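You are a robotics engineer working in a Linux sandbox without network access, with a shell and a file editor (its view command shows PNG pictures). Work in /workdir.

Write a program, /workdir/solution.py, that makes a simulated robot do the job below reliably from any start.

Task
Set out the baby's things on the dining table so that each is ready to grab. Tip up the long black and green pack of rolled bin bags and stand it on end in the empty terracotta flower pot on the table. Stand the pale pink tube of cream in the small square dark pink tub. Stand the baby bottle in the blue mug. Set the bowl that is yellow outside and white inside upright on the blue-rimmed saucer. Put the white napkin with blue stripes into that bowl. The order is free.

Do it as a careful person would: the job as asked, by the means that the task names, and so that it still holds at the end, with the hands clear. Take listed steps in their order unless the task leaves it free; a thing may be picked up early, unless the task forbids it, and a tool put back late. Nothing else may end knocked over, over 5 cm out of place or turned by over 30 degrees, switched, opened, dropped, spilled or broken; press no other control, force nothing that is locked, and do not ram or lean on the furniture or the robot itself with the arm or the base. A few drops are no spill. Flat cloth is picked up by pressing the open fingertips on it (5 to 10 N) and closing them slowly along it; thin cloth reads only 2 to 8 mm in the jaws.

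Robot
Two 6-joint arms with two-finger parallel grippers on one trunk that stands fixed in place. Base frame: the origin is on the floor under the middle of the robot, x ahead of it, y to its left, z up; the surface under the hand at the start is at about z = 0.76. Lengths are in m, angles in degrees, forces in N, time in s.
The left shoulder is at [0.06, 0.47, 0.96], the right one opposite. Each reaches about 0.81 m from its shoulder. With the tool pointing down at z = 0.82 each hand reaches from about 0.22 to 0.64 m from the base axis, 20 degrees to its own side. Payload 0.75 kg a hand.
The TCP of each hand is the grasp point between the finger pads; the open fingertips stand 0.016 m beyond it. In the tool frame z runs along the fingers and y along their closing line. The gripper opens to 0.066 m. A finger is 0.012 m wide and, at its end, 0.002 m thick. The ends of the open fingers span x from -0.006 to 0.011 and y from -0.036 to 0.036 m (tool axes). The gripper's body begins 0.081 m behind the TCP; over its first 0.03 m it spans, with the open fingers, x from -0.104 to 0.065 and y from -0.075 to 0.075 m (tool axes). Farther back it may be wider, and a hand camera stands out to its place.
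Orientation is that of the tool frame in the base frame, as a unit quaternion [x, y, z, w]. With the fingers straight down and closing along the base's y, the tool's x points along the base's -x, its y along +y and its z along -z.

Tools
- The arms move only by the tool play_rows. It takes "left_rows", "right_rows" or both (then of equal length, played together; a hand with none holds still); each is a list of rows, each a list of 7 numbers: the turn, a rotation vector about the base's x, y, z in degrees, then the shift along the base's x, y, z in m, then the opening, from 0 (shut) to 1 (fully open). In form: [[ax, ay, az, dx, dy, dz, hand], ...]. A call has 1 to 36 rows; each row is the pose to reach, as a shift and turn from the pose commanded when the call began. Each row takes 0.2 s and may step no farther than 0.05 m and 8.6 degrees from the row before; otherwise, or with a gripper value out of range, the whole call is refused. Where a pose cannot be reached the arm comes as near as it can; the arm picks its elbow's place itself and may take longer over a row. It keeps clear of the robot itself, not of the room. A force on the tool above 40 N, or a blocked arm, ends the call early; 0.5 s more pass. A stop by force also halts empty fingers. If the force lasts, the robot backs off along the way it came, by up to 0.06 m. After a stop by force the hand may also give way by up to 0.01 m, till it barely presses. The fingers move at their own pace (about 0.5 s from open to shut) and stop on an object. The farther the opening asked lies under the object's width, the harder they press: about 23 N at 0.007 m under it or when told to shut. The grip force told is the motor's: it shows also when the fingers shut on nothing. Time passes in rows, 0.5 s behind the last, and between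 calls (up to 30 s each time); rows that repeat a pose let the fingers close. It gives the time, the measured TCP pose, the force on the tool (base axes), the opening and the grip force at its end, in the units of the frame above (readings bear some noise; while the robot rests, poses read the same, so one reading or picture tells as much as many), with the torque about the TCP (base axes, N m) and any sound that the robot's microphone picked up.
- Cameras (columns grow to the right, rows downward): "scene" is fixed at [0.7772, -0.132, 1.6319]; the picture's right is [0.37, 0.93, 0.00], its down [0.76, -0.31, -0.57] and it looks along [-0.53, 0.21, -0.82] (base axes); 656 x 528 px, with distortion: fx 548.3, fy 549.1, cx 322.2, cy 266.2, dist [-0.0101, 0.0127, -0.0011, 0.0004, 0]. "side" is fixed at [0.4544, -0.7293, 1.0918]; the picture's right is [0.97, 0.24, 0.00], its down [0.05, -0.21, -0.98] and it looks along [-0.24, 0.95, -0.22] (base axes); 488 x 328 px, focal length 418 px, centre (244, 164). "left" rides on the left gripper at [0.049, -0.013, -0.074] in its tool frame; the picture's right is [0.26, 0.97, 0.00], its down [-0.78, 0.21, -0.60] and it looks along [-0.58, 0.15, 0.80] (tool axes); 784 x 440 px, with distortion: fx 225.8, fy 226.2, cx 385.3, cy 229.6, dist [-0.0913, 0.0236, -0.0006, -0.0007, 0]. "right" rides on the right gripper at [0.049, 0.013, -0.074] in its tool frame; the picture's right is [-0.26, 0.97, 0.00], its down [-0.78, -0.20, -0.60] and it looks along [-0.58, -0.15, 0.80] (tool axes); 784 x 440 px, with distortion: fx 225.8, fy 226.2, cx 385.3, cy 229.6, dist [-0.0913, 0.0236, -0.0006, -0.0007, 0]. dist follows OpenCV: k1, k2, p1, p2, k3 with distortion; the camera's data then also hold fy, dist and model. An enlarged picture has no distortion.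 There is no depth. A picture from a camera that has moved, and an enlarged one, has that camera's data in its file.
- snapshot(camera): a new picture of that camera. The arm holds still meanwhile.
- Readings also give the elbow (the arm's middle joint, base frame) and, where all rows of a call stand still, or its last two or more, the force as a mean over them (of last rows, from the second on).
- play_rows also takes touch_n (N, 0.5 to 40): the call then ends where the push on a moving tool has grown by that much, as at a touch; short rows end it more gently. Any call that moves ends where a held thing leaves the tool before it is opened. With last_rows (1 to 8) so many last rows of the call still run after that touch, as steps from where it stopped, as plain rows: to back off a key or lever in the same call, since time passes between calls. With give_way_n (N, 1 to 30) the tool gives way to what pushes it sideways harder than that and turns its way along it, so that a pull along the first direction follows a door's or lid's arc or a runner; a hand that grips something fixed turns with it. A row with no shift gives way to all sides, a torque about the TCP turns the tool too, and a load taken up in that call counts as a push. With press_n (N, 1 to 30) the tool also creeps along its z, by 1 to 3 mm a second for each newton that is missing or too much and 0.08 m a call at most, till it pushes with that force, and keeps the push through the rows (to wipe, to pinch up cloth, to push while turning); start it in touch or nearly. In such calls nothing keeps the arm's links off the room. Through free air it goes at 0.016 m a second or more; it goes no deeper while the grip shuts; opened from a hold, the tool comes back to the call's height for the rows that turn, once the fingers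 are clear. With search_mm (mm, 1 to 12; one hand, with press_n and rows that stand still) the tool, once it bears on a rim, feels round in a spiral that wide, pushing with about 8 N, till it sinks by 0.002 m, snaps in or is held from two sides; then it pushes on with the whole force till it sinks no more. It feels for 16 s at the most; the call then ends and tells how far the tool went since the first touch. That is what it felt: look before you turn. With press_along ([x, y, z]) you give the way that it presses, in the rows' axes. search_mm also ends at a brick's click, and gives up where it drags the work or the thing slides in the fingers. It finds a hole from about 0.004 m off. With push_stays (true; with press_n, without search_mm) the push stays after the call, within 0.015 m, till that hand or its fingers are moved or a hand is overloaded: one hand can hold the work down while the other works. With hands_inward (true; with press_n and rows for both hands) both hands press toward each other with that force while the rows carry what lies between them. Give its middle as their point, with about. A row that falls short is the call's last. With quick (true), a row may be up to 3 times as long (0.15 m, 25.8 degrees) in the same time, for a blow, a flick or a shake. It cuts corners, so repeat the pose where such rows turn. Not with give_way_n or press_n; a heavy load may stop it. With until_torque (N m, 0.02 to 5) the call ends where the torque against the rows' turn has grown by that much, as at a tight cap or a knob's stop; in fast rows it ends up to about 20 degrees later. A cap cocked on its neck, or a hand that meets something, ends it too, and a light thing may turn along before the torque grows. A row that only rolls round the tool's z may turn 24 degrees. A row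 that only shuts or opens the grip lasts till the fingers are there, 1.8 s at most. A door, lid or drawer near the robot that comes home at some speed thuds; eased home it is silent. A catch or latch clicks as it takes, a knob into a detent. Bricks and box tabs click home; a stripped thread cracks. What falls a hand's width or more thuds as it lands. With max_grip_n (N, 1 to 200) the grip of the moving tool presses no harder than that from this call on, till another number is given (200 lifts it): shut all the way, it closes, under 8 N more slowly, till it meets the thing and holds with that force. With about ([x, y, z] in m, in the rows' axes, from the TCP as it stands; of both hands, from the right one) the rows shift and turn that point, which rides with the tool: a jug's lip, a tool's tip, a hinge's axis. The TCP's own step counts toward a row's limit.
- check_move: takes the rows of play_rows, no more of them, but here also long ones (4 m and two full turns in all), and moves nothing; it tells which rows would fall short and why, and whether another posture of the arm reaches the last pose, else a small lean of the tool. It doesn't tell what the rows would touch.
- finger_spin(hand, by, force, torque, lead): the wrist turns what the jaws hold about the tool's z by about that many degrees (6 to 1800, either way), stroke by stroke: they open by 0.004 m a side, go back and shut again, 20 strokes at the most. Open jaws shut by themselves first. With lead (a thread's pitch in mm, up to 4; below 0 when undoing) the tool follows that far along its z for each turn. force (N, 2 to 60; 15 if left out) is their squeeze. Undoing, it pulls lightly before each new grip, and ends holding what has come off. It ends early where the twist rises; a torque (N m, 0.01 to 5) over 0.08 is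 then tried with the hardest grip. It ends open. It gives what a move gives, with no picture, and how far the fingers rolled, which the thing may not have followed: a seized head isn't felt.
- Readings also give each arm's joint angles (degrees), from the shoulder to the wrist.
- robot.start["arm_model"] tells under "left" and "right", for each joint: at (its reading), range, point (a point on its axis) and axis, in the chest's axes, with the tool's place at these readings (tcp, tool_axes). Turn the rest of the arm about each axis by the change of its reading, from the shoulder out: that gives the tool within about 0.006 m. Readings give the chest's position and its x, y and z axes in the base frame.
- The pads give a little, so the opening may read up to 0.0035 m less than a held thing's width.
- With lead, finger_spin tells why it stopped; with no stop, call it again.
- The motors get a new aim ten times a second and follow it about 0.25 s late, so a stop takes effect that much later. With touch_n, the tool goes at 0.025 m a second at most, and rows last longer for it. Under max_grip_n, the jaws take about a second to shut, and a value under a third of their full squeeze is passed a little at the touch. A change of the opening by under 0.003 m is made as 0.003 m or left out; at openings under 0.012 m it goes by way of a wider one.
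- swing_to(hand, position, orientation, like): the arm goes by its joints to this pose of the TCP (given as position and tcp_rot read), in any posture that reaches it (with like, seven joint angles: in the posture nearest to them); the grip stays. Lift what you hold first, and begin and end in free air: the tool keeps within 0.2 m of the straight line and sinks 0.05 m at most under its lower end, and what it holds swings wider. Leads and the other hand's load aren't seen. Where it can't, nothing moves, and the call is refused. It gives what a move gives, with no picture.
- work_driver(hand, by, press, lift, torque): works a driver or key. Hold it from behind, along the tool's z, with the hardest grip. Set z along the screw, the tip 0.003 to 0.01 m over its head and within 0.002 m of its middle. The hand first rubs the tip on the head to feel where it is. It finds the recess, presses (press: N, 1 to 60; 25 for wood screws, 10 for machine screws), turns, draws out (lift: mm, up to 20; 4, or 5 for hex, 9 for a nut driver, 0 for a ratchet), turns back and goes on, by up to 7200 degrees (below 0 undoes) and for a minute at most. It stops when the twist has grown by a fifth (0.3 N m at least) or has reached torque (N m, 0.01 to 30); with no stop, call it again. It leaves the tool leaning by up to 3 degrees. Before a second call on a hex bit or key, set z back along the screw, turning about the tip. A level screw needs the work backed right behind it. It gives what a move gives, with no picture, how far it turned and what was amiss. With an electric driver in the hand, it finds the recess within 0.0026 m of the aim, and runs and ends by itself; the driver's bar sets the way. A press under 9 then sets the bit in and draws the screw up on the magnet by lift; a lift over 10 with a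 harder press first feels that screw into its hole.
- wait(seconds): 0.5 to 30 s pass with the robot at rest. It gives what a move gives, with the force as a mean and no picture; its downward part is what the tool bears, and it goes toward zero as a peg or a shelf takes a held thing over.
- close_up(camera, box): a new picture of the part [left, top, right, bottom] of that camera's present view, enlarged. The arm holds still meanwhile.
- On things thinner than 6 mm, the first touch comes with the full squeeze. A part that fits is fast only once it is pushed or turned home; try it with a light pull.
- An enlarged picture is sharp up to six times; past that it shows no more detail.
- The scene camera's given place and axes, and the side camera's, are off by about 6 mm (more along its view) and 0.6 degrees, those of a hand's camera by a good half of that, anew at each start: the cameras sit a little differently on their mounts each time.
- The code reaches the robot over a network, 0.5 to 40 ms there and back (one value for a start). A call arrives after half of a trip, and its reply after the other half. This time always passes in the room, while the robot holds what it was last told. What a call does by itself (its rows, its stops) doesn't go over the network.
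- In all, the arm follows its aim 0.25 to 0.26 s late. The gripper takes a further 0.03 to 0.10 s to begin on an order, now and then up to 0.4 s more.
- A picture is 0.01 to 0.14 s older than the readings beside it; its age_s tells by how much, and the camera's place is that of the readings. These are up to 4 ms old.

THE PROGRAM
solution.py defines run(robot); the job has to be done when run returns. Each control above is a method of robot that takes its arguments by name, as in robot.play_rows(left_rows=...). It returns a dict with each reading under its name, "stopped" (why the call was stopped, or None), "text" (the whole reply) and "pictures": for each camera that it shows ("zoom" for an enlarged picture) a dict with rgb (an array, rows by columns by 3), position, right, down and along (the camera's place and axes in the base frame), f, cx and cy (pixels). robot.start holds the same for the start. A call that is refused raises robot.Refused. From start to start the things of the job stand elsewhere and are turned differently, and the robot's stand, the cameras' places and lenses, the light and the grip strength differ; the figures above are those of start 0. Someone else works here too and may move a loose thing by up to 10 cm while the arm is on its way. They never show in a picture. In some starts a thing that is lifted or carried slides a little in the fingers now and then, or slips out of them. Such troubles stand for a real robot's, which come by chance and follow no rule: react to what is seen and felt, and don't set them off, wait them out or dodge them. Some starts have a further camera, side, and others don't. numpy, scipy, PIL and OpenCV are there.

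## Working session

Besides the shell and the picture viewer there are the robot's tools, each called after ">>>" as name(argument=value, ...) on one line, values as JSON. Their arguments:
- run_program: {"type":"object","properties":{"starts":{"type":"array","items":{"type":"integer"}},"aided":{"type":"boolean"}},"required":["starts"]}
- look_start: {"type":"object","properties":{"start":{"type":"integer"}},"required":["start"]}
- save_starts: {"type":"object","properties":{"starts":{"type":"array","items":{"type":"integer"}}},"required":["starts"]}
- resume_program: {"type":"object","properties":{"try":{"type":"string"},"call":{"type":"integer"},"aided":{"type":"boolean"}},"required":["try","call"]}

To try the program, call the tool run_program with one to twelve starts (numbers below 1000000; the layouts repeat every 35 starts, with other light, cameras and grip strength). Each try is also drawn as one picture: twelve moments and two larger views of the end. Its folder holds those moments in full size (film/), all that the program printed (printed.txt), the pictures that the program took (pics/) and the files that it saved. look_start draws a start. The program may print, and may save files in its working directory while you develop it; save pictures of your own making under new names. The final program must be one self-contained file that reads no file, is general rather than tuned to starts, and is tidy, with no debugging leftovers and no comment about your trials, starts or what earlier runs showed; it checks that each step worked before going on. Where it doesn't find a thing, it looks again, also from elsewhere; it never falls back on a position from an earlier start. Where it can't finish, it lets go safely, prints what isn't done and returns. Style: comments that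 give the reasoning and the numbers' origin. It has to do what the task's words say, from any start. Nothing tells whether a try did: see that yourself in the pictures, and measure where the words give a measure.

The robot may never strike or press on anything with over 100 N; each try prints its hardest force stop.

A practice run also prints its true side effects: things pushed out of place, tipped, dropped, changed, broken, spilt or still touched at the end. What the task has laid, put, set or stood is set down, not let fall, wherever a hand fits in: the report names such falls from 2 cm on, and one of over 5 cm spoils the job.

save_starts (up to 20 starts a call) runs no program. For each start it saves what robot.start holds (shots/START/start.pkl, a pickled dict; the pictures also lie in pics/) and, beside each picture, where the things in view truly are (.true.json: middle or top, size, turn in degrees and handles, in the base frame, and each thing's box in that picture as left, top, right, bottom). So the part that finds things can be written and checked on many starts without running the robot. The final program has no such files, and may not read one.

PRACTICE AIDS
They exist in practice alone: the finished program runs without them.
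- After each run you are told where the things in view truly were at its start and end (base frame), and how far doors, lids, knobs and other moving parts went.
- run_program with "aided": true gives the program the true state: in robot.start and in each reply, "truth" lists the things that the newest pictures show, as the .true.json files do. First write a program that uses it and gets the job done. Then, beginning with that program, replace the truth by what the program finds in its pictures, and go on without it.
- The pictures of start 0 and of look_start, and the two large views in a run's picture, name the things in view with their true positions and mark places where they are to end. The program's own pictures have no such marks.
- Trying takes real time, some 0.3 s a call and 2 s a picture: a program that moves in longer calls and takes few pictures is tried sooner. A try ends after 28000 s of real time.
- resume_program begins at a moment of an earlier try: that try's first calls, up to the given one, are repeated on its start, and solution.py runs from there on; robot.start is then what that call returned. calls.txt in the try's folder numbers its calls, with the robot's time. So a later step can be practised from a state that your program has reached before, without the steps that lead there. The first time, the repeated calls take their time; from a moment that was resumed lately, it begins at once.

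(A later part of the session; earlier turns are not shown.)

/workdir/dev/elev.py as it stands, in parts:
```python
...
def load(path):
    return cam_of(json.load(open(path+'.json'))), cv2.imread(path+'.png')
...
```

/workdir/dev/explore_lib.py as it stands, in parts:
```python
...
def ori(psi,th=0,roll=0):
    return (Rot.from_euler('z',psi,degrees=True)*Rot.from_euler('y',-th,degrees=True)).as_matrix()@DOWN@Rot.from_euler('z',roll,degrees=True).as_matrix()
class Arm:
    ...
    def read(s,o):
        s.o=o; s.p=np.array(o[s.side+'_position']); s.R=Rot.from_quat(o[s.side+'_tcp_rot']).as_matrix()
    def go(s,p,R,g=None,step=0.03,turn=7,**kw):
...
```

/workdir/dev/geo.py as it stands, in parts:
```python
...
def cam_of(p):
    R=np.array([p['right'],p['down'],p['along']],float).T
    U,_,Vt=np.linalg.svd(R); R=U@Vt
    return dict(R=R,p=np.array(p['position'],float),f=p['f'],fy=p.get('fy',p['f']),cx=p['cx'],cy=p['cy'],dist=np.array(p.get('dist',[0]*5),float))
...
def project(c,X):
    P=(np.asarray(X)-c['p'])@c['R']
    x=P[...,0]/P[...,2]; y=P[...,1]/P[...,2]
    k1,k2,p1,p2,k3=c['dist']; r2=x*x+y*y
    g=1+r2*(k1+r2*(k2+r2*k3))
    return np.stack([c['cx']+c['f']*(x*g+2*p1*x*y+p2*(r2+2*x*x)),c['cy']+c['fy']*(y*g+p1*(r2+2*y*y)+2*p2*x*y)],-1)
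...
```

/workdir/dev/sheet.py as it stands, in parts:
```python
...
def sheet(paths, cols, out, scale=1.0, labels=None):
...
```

View /workdir/view/e.jpg

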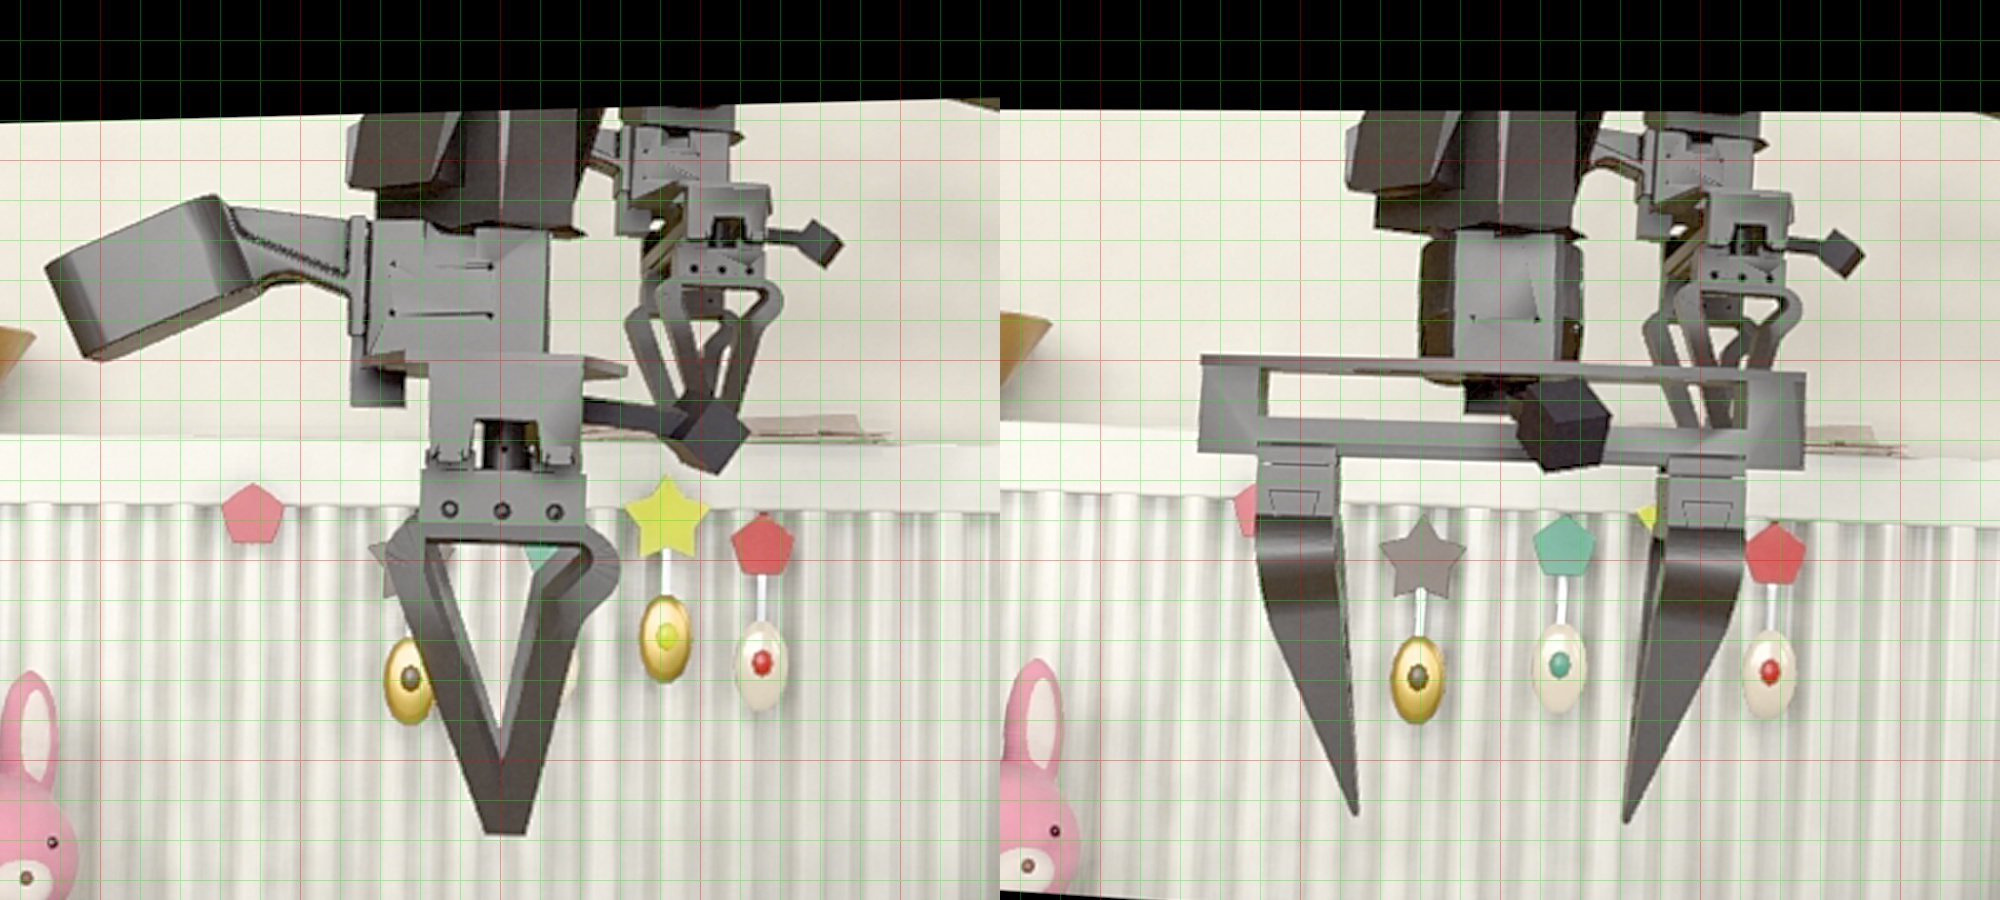

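View /workdir/view/h.jpg

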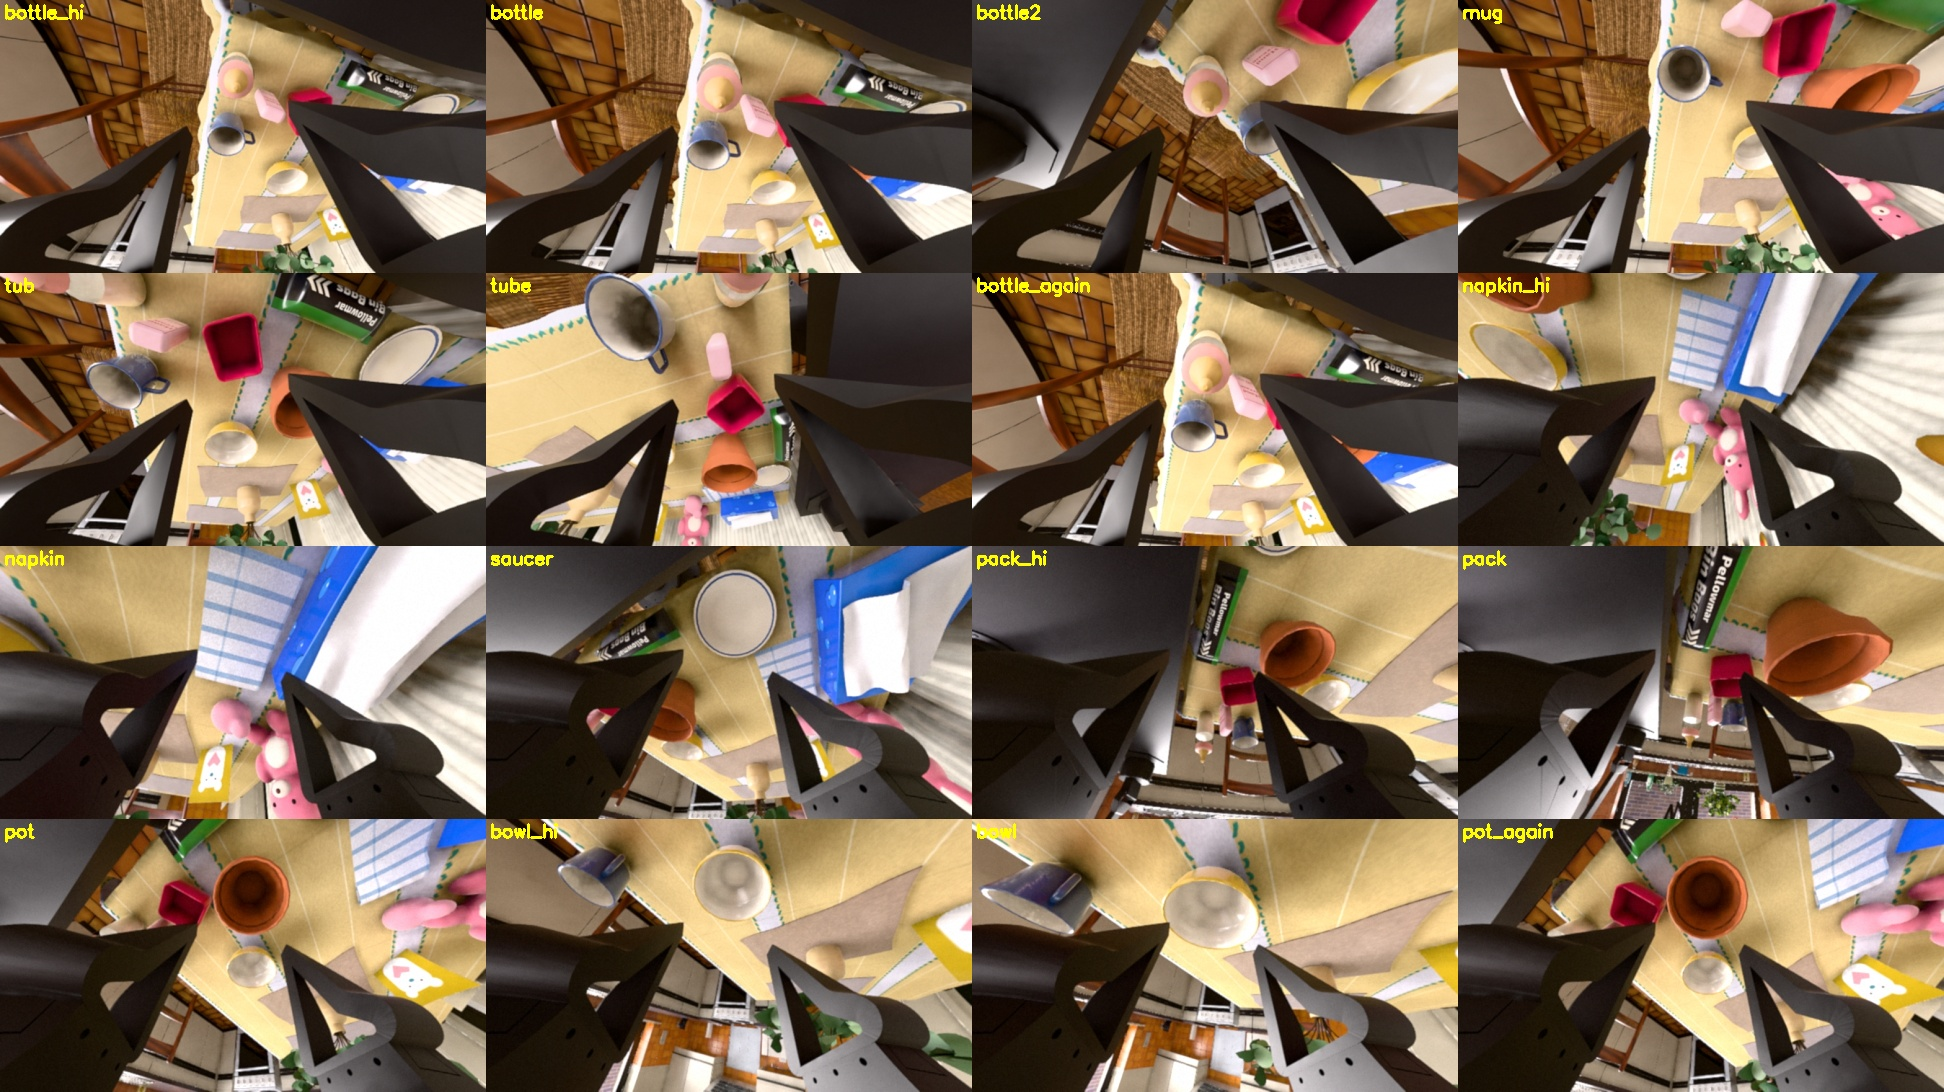

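```bash
cd /workdir; cat > dev/col.py <<'E'
import sys; sys.path.insert(0,'dev')
from geo import *; from sheet import sheet
np.set_printoptions(precision=2,suppress=True,linewidth=200)
S={}
def add(k,v): S.setdefault(k,[]).append(v)
for i in range(40):
    d=pickle.load(open(f'shots/{i}/start.pkl','rb'))
    T=json.load(open(f'shots/{i}/pics/000_scene.true.json'))['things']
    C={t['name']:t for t in T if 'centre' in t}; G={t['name']:t for t in T if 'top' in t}
    for cam in ['scene','side']:
        p=d['pictures'][cam]; c=cam_of(p); im=cv2.GaussianBlur(p['rgb'].astype(np.float32),(0,0),1)
        F=np.log(im+12); F=np.stack([F[...,0]-F[...,1],F[...,1]-F[...,2],F.mean(-1)],-1)
        def samp(X):
            uv=project(c,np.atleast_2d(X)).round().astype(int); ok=(uv[:,0]>=0)&(uv[:,0]<F.shape[1])&(uv[:,1]>=0)&(uv[:,1]<F.shape[0])
            return np.median(F[uv[ok,1],uv[ok,0]],0) if ok.any() else np.full(3,np.nan)
        g=np.stack(np.meshgrid(np.arange(.3,.7,.01),np.arange(-.15,.35,.01),[.76]),-1).reshape(-1,3)
        cl=samp(g); add((cam,'cloth'),cl)
        def at(n,z,r=0):
            xy=np.array(G[n]['top'][:2] if n=='tea mug' else C[n]['centre'][:2]); t=c['p'][:2]-xy; t/=np.linalg.norm(t)
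            return np.r_[xy+t*r,.76+z]
        for k,X in dict(tub=at('sponge caddy',.03,.04),tub_in=at('sponge caddy',.065),pot=at('flower pot',.06,.05),pot_in=at('flower pot',.108),tube=at('hand cream tube',.085),collar=at('baby bottle',.122,.024),teat=at('baby bottle',.142),milk=at('baby bottle',.05,.027),mug=at('tea mug',.06,.037),mug_in=at('tea mug',.09,-.01),bowl=at('breakfast bowl',.05,.062),bowl_in=at('breakfast bowl',.066),saucer=at('saucer',.01),napkin=np.array(C['napkin']['centre'])+np.array([[x,0,0] for x in np.arange(-.05,.05,.004)])).items():
            v=samp(X); add((cam,k),v); add((cam,k+'-cl'),v-cl)
for k in sorted(S):
    if k[0]=='scene' and not k[1].endswith('-cl'):
        a=np.r_[S[k],S[('side',k[1])]] if False else np.array(S[k]); q=np.nanpercentile(a,[5,50,95],axis=0)
        s='%-8s'%k[1]+' '.join(str(q[:,j]) for j in range(3))
        if k[1]!='cloth':
            q=np.nanpercentile(np.array(S[(k[0],k[1]+'-cl')]),[5,50,95],axis=0); s+='  rel '+' '.join(str(q[:,j]) for j in range(3))
        print(s)
# plate
ims=[]
for i,cam in [(0,'side'),(10,'scene'),(5,'scene'),(16,'scene')]:
    d=pickle.load(open(f'shots/{i}/start.pkl','rb')); p=d['pictures'][cam]; c=cam_of(p)
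    im=np.ascontiguousarray((255*(p['rgb'][...,::-1]/255.)**.5).astype(np.uint8))
    for x,z,col in [(.17,.833,(0,255,0)),(.17,.793,(0,0,255))]:
        for u in project(c,[[x,y,z] for y in np.arange(-.58,.59,.02)]): cv2.circle(im,tuple(u.round().astype(int).tolist()),1,col,-1)
    ims.append(im)
sheet(ims,2,'view/e.jpg')
E
python3 dev/col.py
```

```text
bowl    [-0.05  0.12  0.21] [0.22 0.43 1.11] [4.08 5.04 5.42]  rel [-0.12  0.02  0.11] [-0.11  0.12  0.74] [-0.92 -0.04  0.18]
bowl_in [-0.02  0.04  0.12] [0.03 0.12 0.2 ] [4.85 5.02 5.38]  rel [-0.07 -0.05 -0.03] [-0.24 -0.19 -0.15] [-0.25 -0.07  0.23]
cloth   [0.04 0.1  0.17] [0.25 0.32 0.39] [4.93 5.11 5.29]
collar  [-0.02  0.21  0.41] [0.01 0.09 0.22] [4.47 5.2  5.41]  rel [-0.07  0.13  0.32] [-0.29 -0.23 -0.14] [-0.64  0.1   0.26]
milk    [-0.02  0.08  0.24] [0.02 0.15 0.31] [4.84 5.25 5.54]  rel [-0.08 -0.03  0.11] [-0.29 -0.17 -0.05] [-0.2   0.18  0.4 ]
mug     [-0.23 -0.07  0.06] [-0.36 -0.08  0.08] [4.12 4.72 5.16]  rel [-0.31 -0.15 -0.05] [-0.68 -0.41 -0.26] [-0.8  -0.37 -0.08]
mug_in  [-0.01  0.04  0.13] [0.04 0.13 0.21] [4.27 4.8  5.41]  rel [-0.09 -0.04  0.  ] [-0.27 -0.18 -0.13] [-0.68 -0.25  0.24]
napkin  [-0.08 -0.04  0.05] [-0.16 -0.09 -0.05] [5.2  5.36 5.45]  rel [-0.15 -0.13 -0.12] [-0.45 -0.41 -0.37] [0.12 0.23 0.36]
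pot     [0.45 0.53 0.63] [0.3  0.54 1.16] [4.09 4.71 5.13]  rel [0.37 0.43 0.49] [0.03 0.19 0.82] [-0.94 -0.4  -0.16]
pot_in  [0.63 0.81 0.88] [0.76 1.09 1.33] [3.42 3.56 4.32]  rel [0.58 0.7  0.81] [0.44 0.78 0.98] [-1.76 -1.48 -0.81]
saucer  [-0.02  0.04  0.12] [-0.01  0.09  0.14] [5.17 5.32 5.51]  rel [-0.08 -0.06 -0.04] [-0.26 -0.24 -0.2 ] [0.08 0.21 0.38]
teat    [0.06 0.16 0.28] [0.05 0.35 0.71] [3.78 5.11 5.42]  rel [-0.02  0.06  0.17] [-0.29  0.02  0.32] [-1.32 -0.04  0.3 ]
tub     [0.86 1.95 2.15] [-1.1  -0.81 -0.2 ] [3.63 4.09 4.8 ]  rel [0.76 1.87 2.02] [-1.43 -1.14 -0.48] [-1.27 -1.   -0.45]
tub_in  [1.62 1.9  2.47] [-1.42 -0.56 -0.07] [3.08 3.33 3.86]  rel [1.5  1.77 2.37] [-1.82 -0.86 -0.4 ] [-2.08 -1.79 -1.23]
tube    [0.12 0.25 0.42] [-0.09 -0.03  0.17] [4.38 5.18 5.5 ]  rel [0.02 0.14 0.31] [-0.39 -0.34 -0.13] [-0.74  0.09  0.35]
```

View /workdir/view/e.jpg

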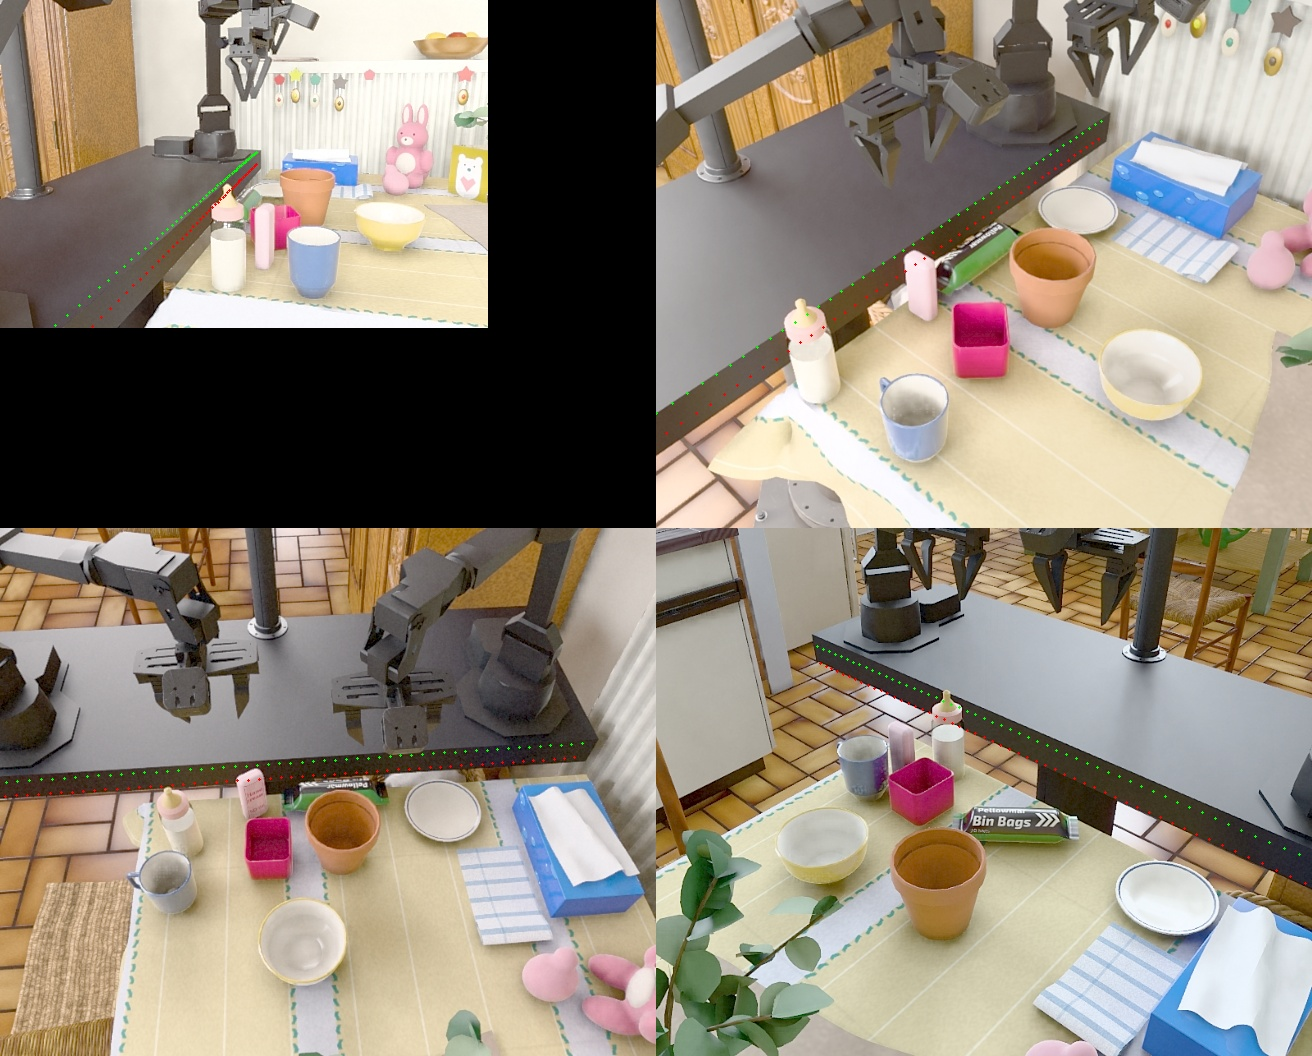

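```bash
cd /workdir; sed -e '/print(s.side/d' dev/explore_lib.py | cat - > solution.py; cat >> solution.py <<'E'
def run(robot):
    s=robot.start
    L=Arm(robot,'left'); R=Arm(robot,'right')
    log=[]
    rng=np.random.default_rng(0)
    def rec(a,tag): log.append(dict(tag=tag,side=a.side,cp=a.cp.copy(),cR=a.cR.copy(),o={k:v for k,v in a.o.items() if k not in('truth','pictures','text')}))
    rec(L,'start'); rec(R,'start')
    L.go([0.3,0.4,1.12],ori(0)); R.go([0.3,-0.35,1.1],ori(0))
    for a,sg in((L,1),(R,-1)):
        for k in range(7):
            r=rng.uniform(.3,.55); h=-sg*rng.uniform(5,50)
            p=np.array([.06+r*np.cos(np.radians(h)),sg*.47+r*np.sin(np.radians(h)),rng.uniform(1.0,1.08)])
            psi=h+rng.uniform(-40,40); th=rng.uniform(0,30)
            a.go(p,ori(psi,th)); rec(a,'big')
            if k<2:
                for w in(0.5,2,5): a.read(robot.wait(seconds=w)); rec(a,'wait')
            for j in range(3):
                p=p+rng.normal(0,.008,3); a.go(p,ori(psi+rng.normal(0,2),th+rng.normal(0,2))); rec(a,'small')
            a.go(p-[0,0,.04],a.cR,step=0.01); rec(a,'down')
        a.go([0.3,sg*.4,1.1],ori(0))
    pickle.dump(dict(log=log,model=s['arm_model']),open('log.pkl','wb'))
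E
cat > dev/kin.py <<'E'
import numpy as np
from scipy.spatial.transform import Rotation as Rot
UP=np.hypot(.06,.3); OFF=np.arctan2(.06,.3); FORE=.3; HAND=.2
def Rz(a): c,s=np.cos(a),np.sin(a); return np.array([[c,-s,0],[s,c,0],[0,0,1]])
def Ry(a): c,s=np.cos(a),np.sin(a); return np.array([[c,0,s],[0,1,0],[-s,0,c]])
def fk(q,sg):
    R=Rz(q[0])@Ry(q[1]); p=np.array([.06,sg*.47,.96])+R@[.06,0,.3]
    R=R@Ry(q[2]); p=p+R@[0,0,FORE]
    R=R@Rz(q[3])@Ry(q[4])@Rz(q[5]); return p+R@[0,0,HAND],R
def ik(p,R,sg):
    w=p-HAND*R[:,2]-[.06,sg*.47,.96]
    q0=np.arctan2(w[1],w[0]); r=np.hypot(w[0],w[1]); d=np.linalg.norm(w)
    b=np.arccos(np.clip((d*d-UP*UP-FORE*FORE)/(2*UP*FORE),-1,1))
    q1=np.arctan2(r,w[2])-np.arctan2(FORE*np.sin(b),UP+FORE*np.cos(b))-OFF; q2=b+OFF
    M=(Rz(q0)@Ry(q1+q2)).T@R
    return np.array([q0,q1,q2,np.arctan2(M[1,2],M[0,2]),np.arccos(M[2,2]),np.arctan2(M[2,1],-M[2,0])])
E
```

```text
(no output)
```

>>> run_program(starts=[1,2])

```text
start 1: the program ran to its end; ended at 124 s after 86 calls; force stops 0; side effects: none; picture: runs/005_start1/film.png
truly, at the start (base frame, m): roll of bin bags middle [0.229, 0.16, 0.786], turned -90.0 degrees; flower pot top [0.341, 0.191, 0.767], turned -94.0 degrees; hand cream tube middle [0.23, 0.024, 0.815], turned 100.0 degrees; pink caddy top [0.342, 0.036, 0.764], turned -15.0 degrees; baby bottle middle [0.272, -0.13, 0.842], turned 141.0 degrees; tea mug top [0.37, -0.1, 0.765], turned -90.0 degrees; breakfast bowl middle [0.527, 0.008, 0.793], turned 138.0 degrees; saucer middle [0.261, 0.387, 0.769], turned -5.0 degrees; napkin middle [0.431, 0.421, 0.762], its own corners [[0.347, 0.47, 0.76], [0.347, 0.47, 0.761], [0.346, 0.469, 0.761], [0.347, 0.47, 0.761]], 28% lying open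; tea mug middle [0.37, -0.114, 0.805], turned -90.0 degrees; sponge caddy middle [0.342, 0.036, 0.792], turned -15.0 degrees; tissue middle [0.375, 0.545, 0.837], its own corners [[0.286, 0.588, 0.828], [0.296, 0.481, 0.837], [0.465, 0.503, 0.828], [0.455, 0.608, 0.836]], 84% lying open; flower pot middle [0.341, 0.191, 0.814], turned -94.0 degrees; charm magnet middle [0.34, 0.694, 1.023], turned 0.0 degrees; charm magnet middle [0.42, 0.694, 1.017], turned 0.0 degrees; charm magnet middle [0.275, 0.694, 1.042], turned 0.0 degrees
truly, at the end (base frame, m): roll of bin bags middle [0.229, 0.16, 0.786], turned -90.0 degrees; flower pot top [0.341, 0.191, 0.767], turned -94.0 degrees; hand cream tube middle [0.23, 0.024, 0.815], turned 100.0 degrees; pink caddy top [0.342, 0.036, 0.764], turned -15.0 degrees; baby bottle middle [0.272, -0.13, 0.842], turned 141.0 degrees; tea mug top [0.37, -0.1, 0.765], turned -90.0 degrees; breakfast bowl middle [0.527, 0.008, 0.793], turned 138.0 degrees; saucer middle [0.261, 0.387, 0.769], turned -5.0 degrees; napkin middle [0.431, 0.421, 0.762], its own corners [[0.347, 0.47, 0.76], [0.347, 0.47, 0.761], [0.346, 0.469, 0.761], [0.347, 0.47, 0.761]], 28% lying open; charm magnet middle [0.275, 0.694, 1.042], turned 0.0 degrees; charm magnet middle [0.34, 0.694, 1.023], turned 0.0 degrees; tissue middle [0.375, 0.545, 0.837], its own corners [[0.286, 0.588, 0.828], [0.296, 0.481, 0.837], [0.465, 0.503, 0.828], [0.455, 0.608, 0.836]], 84% lying open; charm magnet middle [0.22, 0.694, 1.023], turned 0.0 degrees; charm magnet middle [0.42, 0.694, 1.017], turned 0.0 degrees; tissue box middle [0.375, 0.545, 0.794], turned -90.0 degrees; flower pot middle [0.341, 0.191, 0.814], turned -94.0 degrees

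start 2: the program ran to its end; ended at 124 s after 86 calls; force stops 0; side effects: none; picture: runs/005_start2/film.png
truly, at the start (base frame, m): roll of bin bags middle [0.229, 0.16, 0.786], turned -90.0 degrees; flower pot top [0.371, 0.17, 0.767], turned 72.0 degrees; hand cream tube middle [0.282, -0.05, 0.815], turned 119.0 degrees; pink caddy top [0.34, 0.04, 0.764], turned 96.0 degrees; baby bottle middle [0.24, -0.163, 0.842], turned -86.0 degrees; tea mug top [0.472, -0.078, 0.765], turned -133.0 degrees; breakfast bowl middle [0.551, 0.143, 0.793], turned -58.0 degrees; saucer middle [0.27, 0.35, 0.769], turned -90.0 degrees; napkin middle [0.431, 0.421, 0.762], its own corners [[0.347, 0.47, 0.76], [0.347, 0.47, 0.761], [0.346, 0.469, 0.761], [0.347, 0.47, 0.761]], 28% lying open; tea mug middle [0.462, -0.089, 0.805], turned -133.0 degrees; sponge caddy middle [0.34, 0.04, 0.792], turned 96.0 degrees; flower pot middle [0.371, 0.17, 0.814], turned 72.0 degrees; tissue middle [0.375, 0.545, 0.837], its own corners [[0.286, 0.588, 0.828], [0.296, 0.481, 0.837], [0.465, 0.503, 0.828], [0.455, 0.608, 0.836]], 84% lying open
truly, at the end (base frame, m): roll of bin bags middle [0.229, 0.16, 0.786], turned -90.0 degrees; flower pot top [0.371, 0.17, 0.767], turned 72.0 degrees; hand cream tube middle [0.282, -0.05, 0.815], turned 119.0 degrees; pink caddy top [0.34, 0.04, 0.764], turned 96.0 degrees; baby bottle middle [0.24, -0.163, 0.842], turned -86.0 degrees; tea mug top [0.472, -0.078, 0.765], turned -133.0 degrees; breakfast bowl middle [0.551, 0.143, 0.793], turned -58.0 degrees; saucer middle [0.27, 0.35, 0.769], turned -90.0 degrees; napkin middle [0.431, 0.421, 0.762], its own corners [[0.347, 0.47, 0.76], [0.347, 0.47, 0.761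], [0.346, 0.469, 0.761], [0.347, 0.47, 0.761]], 28% lying open; charm magnet middle [0.275, 0.694, 1.042], turned 0.0 degrees; charm magnet middle [0.34, 0.694, 1.023], turned 0.0 degrees; charm magnet middle [0.22, 0.694, 1.023], turned 0.0 degrees; tissue middle [0.375, 0.545, 0.837], its own corners [[0.286, 0.588, 0.828], [0.296, 0.481, 0.837], [0.465, 0.503, 0.828], [0.455, 0.608, 0.836]], 84% lying open; charm magnet middle [0.42, 0.694, 1.017], turned 0.0 degrees; tissue box middle [0.375, 0.545, 0.794], turned -90.0 degrees; tea towel middle [0.238, 0.756, 1.124], its own corners [[0.139, 0.693, 1.121], [0.146, 0.693, 1.123], [0.144, 0.695, 1.123], [0.143, 0.706, 1.126]], 27% lying open
```

```bash
cd /workdir; cat > dev/fr.py <<'E'
import sys; sys.path.insert(0,'dev')
from kin import *; import pickle
np.set_printoptions(precision=2,suppress=True,linewidth=200,formatter={'float':lambda v:'%6.2f'%v})
for st in (1,2):
    D=pickle.load(open(f'runs/005_start{st}/log.pkl','rb'))
    prev={};n=0;E={'left':[],'right':[]}
    for e in D['log']:
        s=e['side']; sg=1 if s=='left' else -1; o=e['o']
        p=np.array(o[s+'_position']); R=Rot.from_quat(o[s+'_tcp_rot']).as_matrix()
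        q=np.degrees(ik(p,R,sg)); qc=np.degrees(ik(e['cp'],e['cR'],sg))
        if e['tag']=='start' and st==1: print(s,q,o[s+'_joint angles'])
        if s in prev:
            dq=q-prev[s]
            if st==1 and s=='left' and n<17: print('%-6s'%e['tag'],'lag',qc-q,'moved',dq,(p-e['cp'])*1000); n+=1
            if e['tag']!='wait': E[s].append((qc-q,dq,q))
        prev[s]=q
    for s in E:
        lag=np.array([x[0] for x in E[s]]); dq=np.array([x[1] for x in E[s]])
        print(st,s)
        for f,nm in((lambda d:d>.5,'+'),(lambda d:d<-.5,'-')):
            print(nm,np.array([lag[f(dq[:,j]),j].mean() for j in range(6)]),'sd',np.array([lag[f(dq[:,j]),j].std() for j in range(6)]))
E
python3 dev/fr.py
```

```text
left [-20.96  -4.91  87.43  -0.06  97.95 -20.85] [20.9, -4.7, 0.0, 87.3, 0.1, 98.1, 20.8]
right [ 61.62  26.57  48.39   0.03 105.70  61.52] [61.6, 26.8, 0.0, 48.2, 0.1, 105.8, 61.5]
big    lag [ -0.24   0.17  -0.49   0.54  -0.79  -0.22] moved [ 11.51  13.43   6.32 -20.18 -35.10  74.05] [ -4.44   0.64  -1.78]
wait   lag [ -0.27   0.00  -0.40   0.75  -0.68  -0.41] moved [  0.03   0.16  -0.09  -0.21  -0.11   0.19] [ -3.54   0.14  -2.18]
wait   lag [ -0.26   0.02  -0.34   0.67  -0.60  -0.37] moved [ -0.01  -0.02  -0.06   0.08  -0.08  -0.04] [ -3.04   0.24  -1.68]
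wait   lag [ -0.34  -0.08  -0.17   0.74  -0.59  -0.46] moved [  0.08   0.10  -0.17  -0.06  -0.01   0.09] [ -2.04   0.54  -1.38]
small  lag [ -0.20   0.10  -0.50   1.03  -0.25  -0.39] moved [  0.73   0.95  -3.35   1.75   4.32   0.40] [ -2.84  -1.29  -1.35]
small  lag [ -0.38  -0.39   0.31   0.58  -0.80  -0.37] moved [  0.02   0.07   3.40   0.15  -3.42   0.10] [ -0.45   0.98  -1.25]
small  lag [ -0.15  -1.76   0.50   0.22  -1.05   0.09] moved [  0.38  -1.19   5.05  -4.32  -5.13   2.10] [ -0.19  -0.16 -11.22]
down   lag [ -0.35   0.36   0.21   0.62  -0.87  -0.38] moved [  0.20   0.38   5.01  -2.50  -6.78   4.05] [ -0.99   0.54   3.98]
big    lag [ -0.56  -0.77   0.01   0.53   0.37  -0.88] moved [ -5.03 -29.68  11.33  29.80  16.79 -75.07] [  2.55   0.65  -3.85]
wait   lag [ -0.39  -0.66  -0.02   0.35   0.24  -0.57] moved [ -0.16  -0.11   0.03   0.19   0.12  -0.31] [  1.85   0.55  -3.55]
wait   lag [ -0.48  -0.58  -0.07   0.51   0.25  -0.81] moved [  0.09  -0.08   0.05  -0.16  -0.01   0.24] [  1.55   0.55  -3.45]
wait   lag [ -0.42  -0.51  -0.05   0.49   0.16  -0.75] moved [ -0.07  -0.07  -0.02   0.02   0.09  -0.06] [  1.15   0.35  -3.05]
small  lag [ -0.17  -0.21   0.36   0.21  -0.48  -0.17] moved [ -1.40  -0.09   0.92   0.56  -1.30  -1.04] [  0.10   0.30   0.52]
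small  lag [ -0.38  -0.77   0.27   0.30  -0.14  -0.72] moved [ -1.19  -0.71   1.36   1.04   0.01  -3.10] [  1.78   0.57  -2.60]
small  lag [ -0.63  -0.57   0.21   0.81  -0.35  -1.16] moved [ -1.56  -0.79   1.33   1.36  -2.54  -2.57] [  0.44   0.80  -2.47]
down   lag [ -0.25   0.79   0.16   0.18  -0.42  -0.48] moved [ -0.38  -0.03   6.73   1.31  -7.87  -2.05] [ -1.06   1.30   4.63]
big    lag [ -0.35   0.96  -1.61   0.19   0.63   0.17] moved [ -0.10  30.07 -41.21 -11.88  20.18  38.32] [ -4.02   3.52  -1.74]
1 left
+ [ -0.00   0.58   0.08   0.47   0.40  -0.02] sd [  0.16   0.30   0.25   0.33   0.29   0.22]
- [ -0.39  -1.28  -1.15   0.34  -0.31  -0.56] sd [  0.15   0.45   0.39   0.19   0.38   0.33]
1 right
+ [  0.73   0.74   0.83  -1.03  -0.58   1.25] sd [  0.26   0.33   0.54   0.35   0.65   0.22]
- [  0.50  -1.07  -0.29  -1.24  -1.08   1.08] sd [  0.20   0.66   0.62   0.23   0.81   0.41]
2 left
+ [ -0.27   0.61   0.06   1.05   0.20  -0.38] sd [  0.19   0.33   0.39   0.24   0.39   0.29]
- [ -0.67  -1.16  -1.14   0.64  -0.49  -1.15] sd [  0.20   0.36   0.44   0.26   0.48   0.35]
2 right
+ [  0.59   0.71   1.23  -1.03  -0.78   1.38] sd [  0.23   0.39   0.53   0.48   0.75   0.26]
- [  0.29  -1.22   0.09  -1.29  -1.33   0.92] sd [  0.24   0.77   0.71   0.23   0.82   0.44]
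```

```bash
cd /workdir; mkdir -p src; cat > src/a_shapes.py <<'E'
import numpy as np
import cv2
from scipy.spatial import ConvexHull
from scipy.spatial.transform import Rotation

TABLE = 0.76                    # height of the table top (task sheet)
UP = np.array([0.0, 0.0, 1.0])


# ---------------------------------------------------------------- geometry

def turn(axis, degrees):
    return Rotation.from_euler(axis, degrees, degrees=True).as_matrix()


def rotation(vector):
    return Rotation.from_rotvec(vector).as_matrix()


def unit(v):
    return v / max(np.linalg.norm(v), 1e-9)


class Pose:
    """A rigid frame; a * b is the frame b, given in a, seen from outside."""

    def __init__(self, p=(0, 0, 0), R=np.eye(3)):
        self.p, self.R = np.array(p, float), np.array(R, float)

    def __mul__(self, other):
        return Pose(self.R @ other.p + self.p, self.R @ other.R)

    def inv(self):
        return Pose(-self.R.T @ self.p, self.R.T)

    def apply(self, points):
        return points @ self.R.T + self.p

    def local(self, points):
        return (points - self.p) @ self.R

    def shifted(self, by):
        return Pose(self.p + by, self.R)

    def step_to(self, other):
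        """Turn (rotation vector, rad) and shift that lead to the other pose, in base axes."""
        return np.r_[Rotation.from_matrix(other.R @ self.R.T).as_rotvec(), other.p - self.p]

    def stepped(self, step):
        return Pose(self.p + step[3:], rotation(step[:3]) @ self.R)


# ------------------------------------------------------------------ shapes

def rings(*profile, half=(0, 0), n=40):
    """Points of a round body from (radius, height) pairs in mm; half pulls it out to a rounded box."""
    a = (np.arange(n) + 0.5) * 2 * np.pi / n
    c, s = np.cos(a), np.sin(a)
    return np.vstack([np.c_[r * c + half[0] * np.sign(c), r * s + half[1] * np.sign(s), np.full(n, z)]
                      for r, z in profile]) / 1000


def box(x, y, z):
    """Corners of a box from three ranges in mm."""
    return np.array([[a, b, c] for a in x for b in y for c in z]) / 1000


class Part:
    """A convex piece of a thing. Its outline in a picture is an edge with `colour` inside,
    or, for colour "line", a thin blue line."""

    def __init__(self, points, colour=None):
        self.points, self.colour = points, colour
        self.middle = points.mean(0)
        self.radius = np.linalg.norm(points - self.middle, axis=1).max()
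        solid = np.ptp(points[:, 2]) > 0
        self.planes = np.unique(ConvexHull(points).equations.round(5), axis=0) if solid else None

    def distance(self, points):
        """Distance from the piece, a little too small near its corners; below 0 inside."""
        return (points @ self.planes[:, :3].T + self.planes[:, 3]).max(-1)

    def blocks(self, points, eye, grown):
        """Which of the sight lines from the points to the eye pass through the piece."""
        a = points @ self.planes[:, :3].T + self.planes[:, 3] - grown
        b = eye @ self.planes[:, :3].T + self.planes[:, 3] - grown
        t = a / np.where(a == b, 1e-12, a - b)
        enter, leave = np.where(a > 0, t, 0).max(1), np.where(b > 0, t, 1).min(1)
        return (enter < leave) & ~((a > 0) & (b > 0)).any(1)


# Sizes in mm, measured in enlarged pictures. The origin is the middle of the foot, z the axis.
SHAPES = {
    "tub": [Part(rings((8, 0), (8, 65), half=(29.5, 34.5), n=16), "crimson")],
    "pot": [Part(rings((59.5, 85), (59.5, 108)), "clay"), Part(rings((39, 0), (55, 85)), "clay")],
    "mug": [Part(rings((35.3, 90)), "china"), Part(rings((37, 90)), "line"),
            Part(rings((23.5, 0), (35.5, 26), (38.3, 90)))],
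    "bowl": [Part(rings((61.3, 65.5)), "white"), Part(rings((30, 0), (47, 22), (58, 40), (65, 65)))],
    "saucer": [Part(rings((35, 0), (68, 16), (68, 18)), "white"), Part(rings((63, 18)), "line")],
    "tube": [Part(rings((1, 0), (5, 2), (7, 7), (7, 103), (5, 108), (1, 110), half=(15.5, 5.5), n=16), "pink")],
    "bottle": [Part(rings((23, 0), (26.5, 5), (26.5, 86)), "white"),
               Part(rings((24, 116), (24, 130), (22, 132)), "salmon"),
               Part(rings((15.5, 132), (5, 164), n=12))],
    "pack": [Part(rings((25.5, 22), (25.5, 168)), "wrapper")],
}
E
cat > dev/top.py <<'E'
import sys; sys.path.insert(0,'dev')
from geo import *; from sheet import sheet
def top(c,im,xy,w,h,z,k=4):
    a,b=np.meshgrid(np.arange(-w*k,w*k)/k/1000,np.arange(-h*k,h*k)/k/1000)
    X=np.stack([xy[0]+b,xy[1]+a,0*a+z],-1)
    uv=project(c,X).astype(np.float32)
    o=cv2.remap(np.ascontiguousarray(im),uv[...,0],uv[...,1],cv2.INTER_CUBIC); o=(255*(o/255.)**0.7).astype(np.uint8)
    g=o.copy()
    for x in range(-(w//10)*10,w,10): cv2.line(g,((x+w)*k,0),((x+w)*k,o.shape[0]),(0,255,0) if x%50 else (0,0,255),1)
    for z in range(-(h//10)*10,h,10): cv2.line(g,(0,(h+z)*k),(o.shape[1],(h+z)*k),(0,255,0) if z%50 else (0,0,255),1)
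    return cv2.addWeighted(o,.7,g,.3,0)
if __name__=='__main__':
    P='runs/003_start0/pics/015_zoom'
    a=top(cam_of(json.load(open(P+'.json'))),cv2.imread(P+'.png'),[.229,.16],120,70,.786)
    D=pickle.load(open('runs/004_start9/log.pkl','rb')); ims=[a]
    for e in D['log']:
        if e['tag'] in('pack','pack_hi'): ims.append(top(cam_of(e['pic']),e['pic']['rgb'][...,::-1],[.279,.16],120,70,.786))
    D=pickle.load(open('runs/004_start0/log.pkl','rb'))
    for e in D['log']:
        if e['tag'] in('tub',): ims.append(top(cam_of(e['pic']),e['pic']['rgb'][...,::-1],[.229,.16],120,70,.786))
    sheet(ims,2,'view/e.jpg',0.8)
E
python3 dev/top.py
```

```text
(no output)
```

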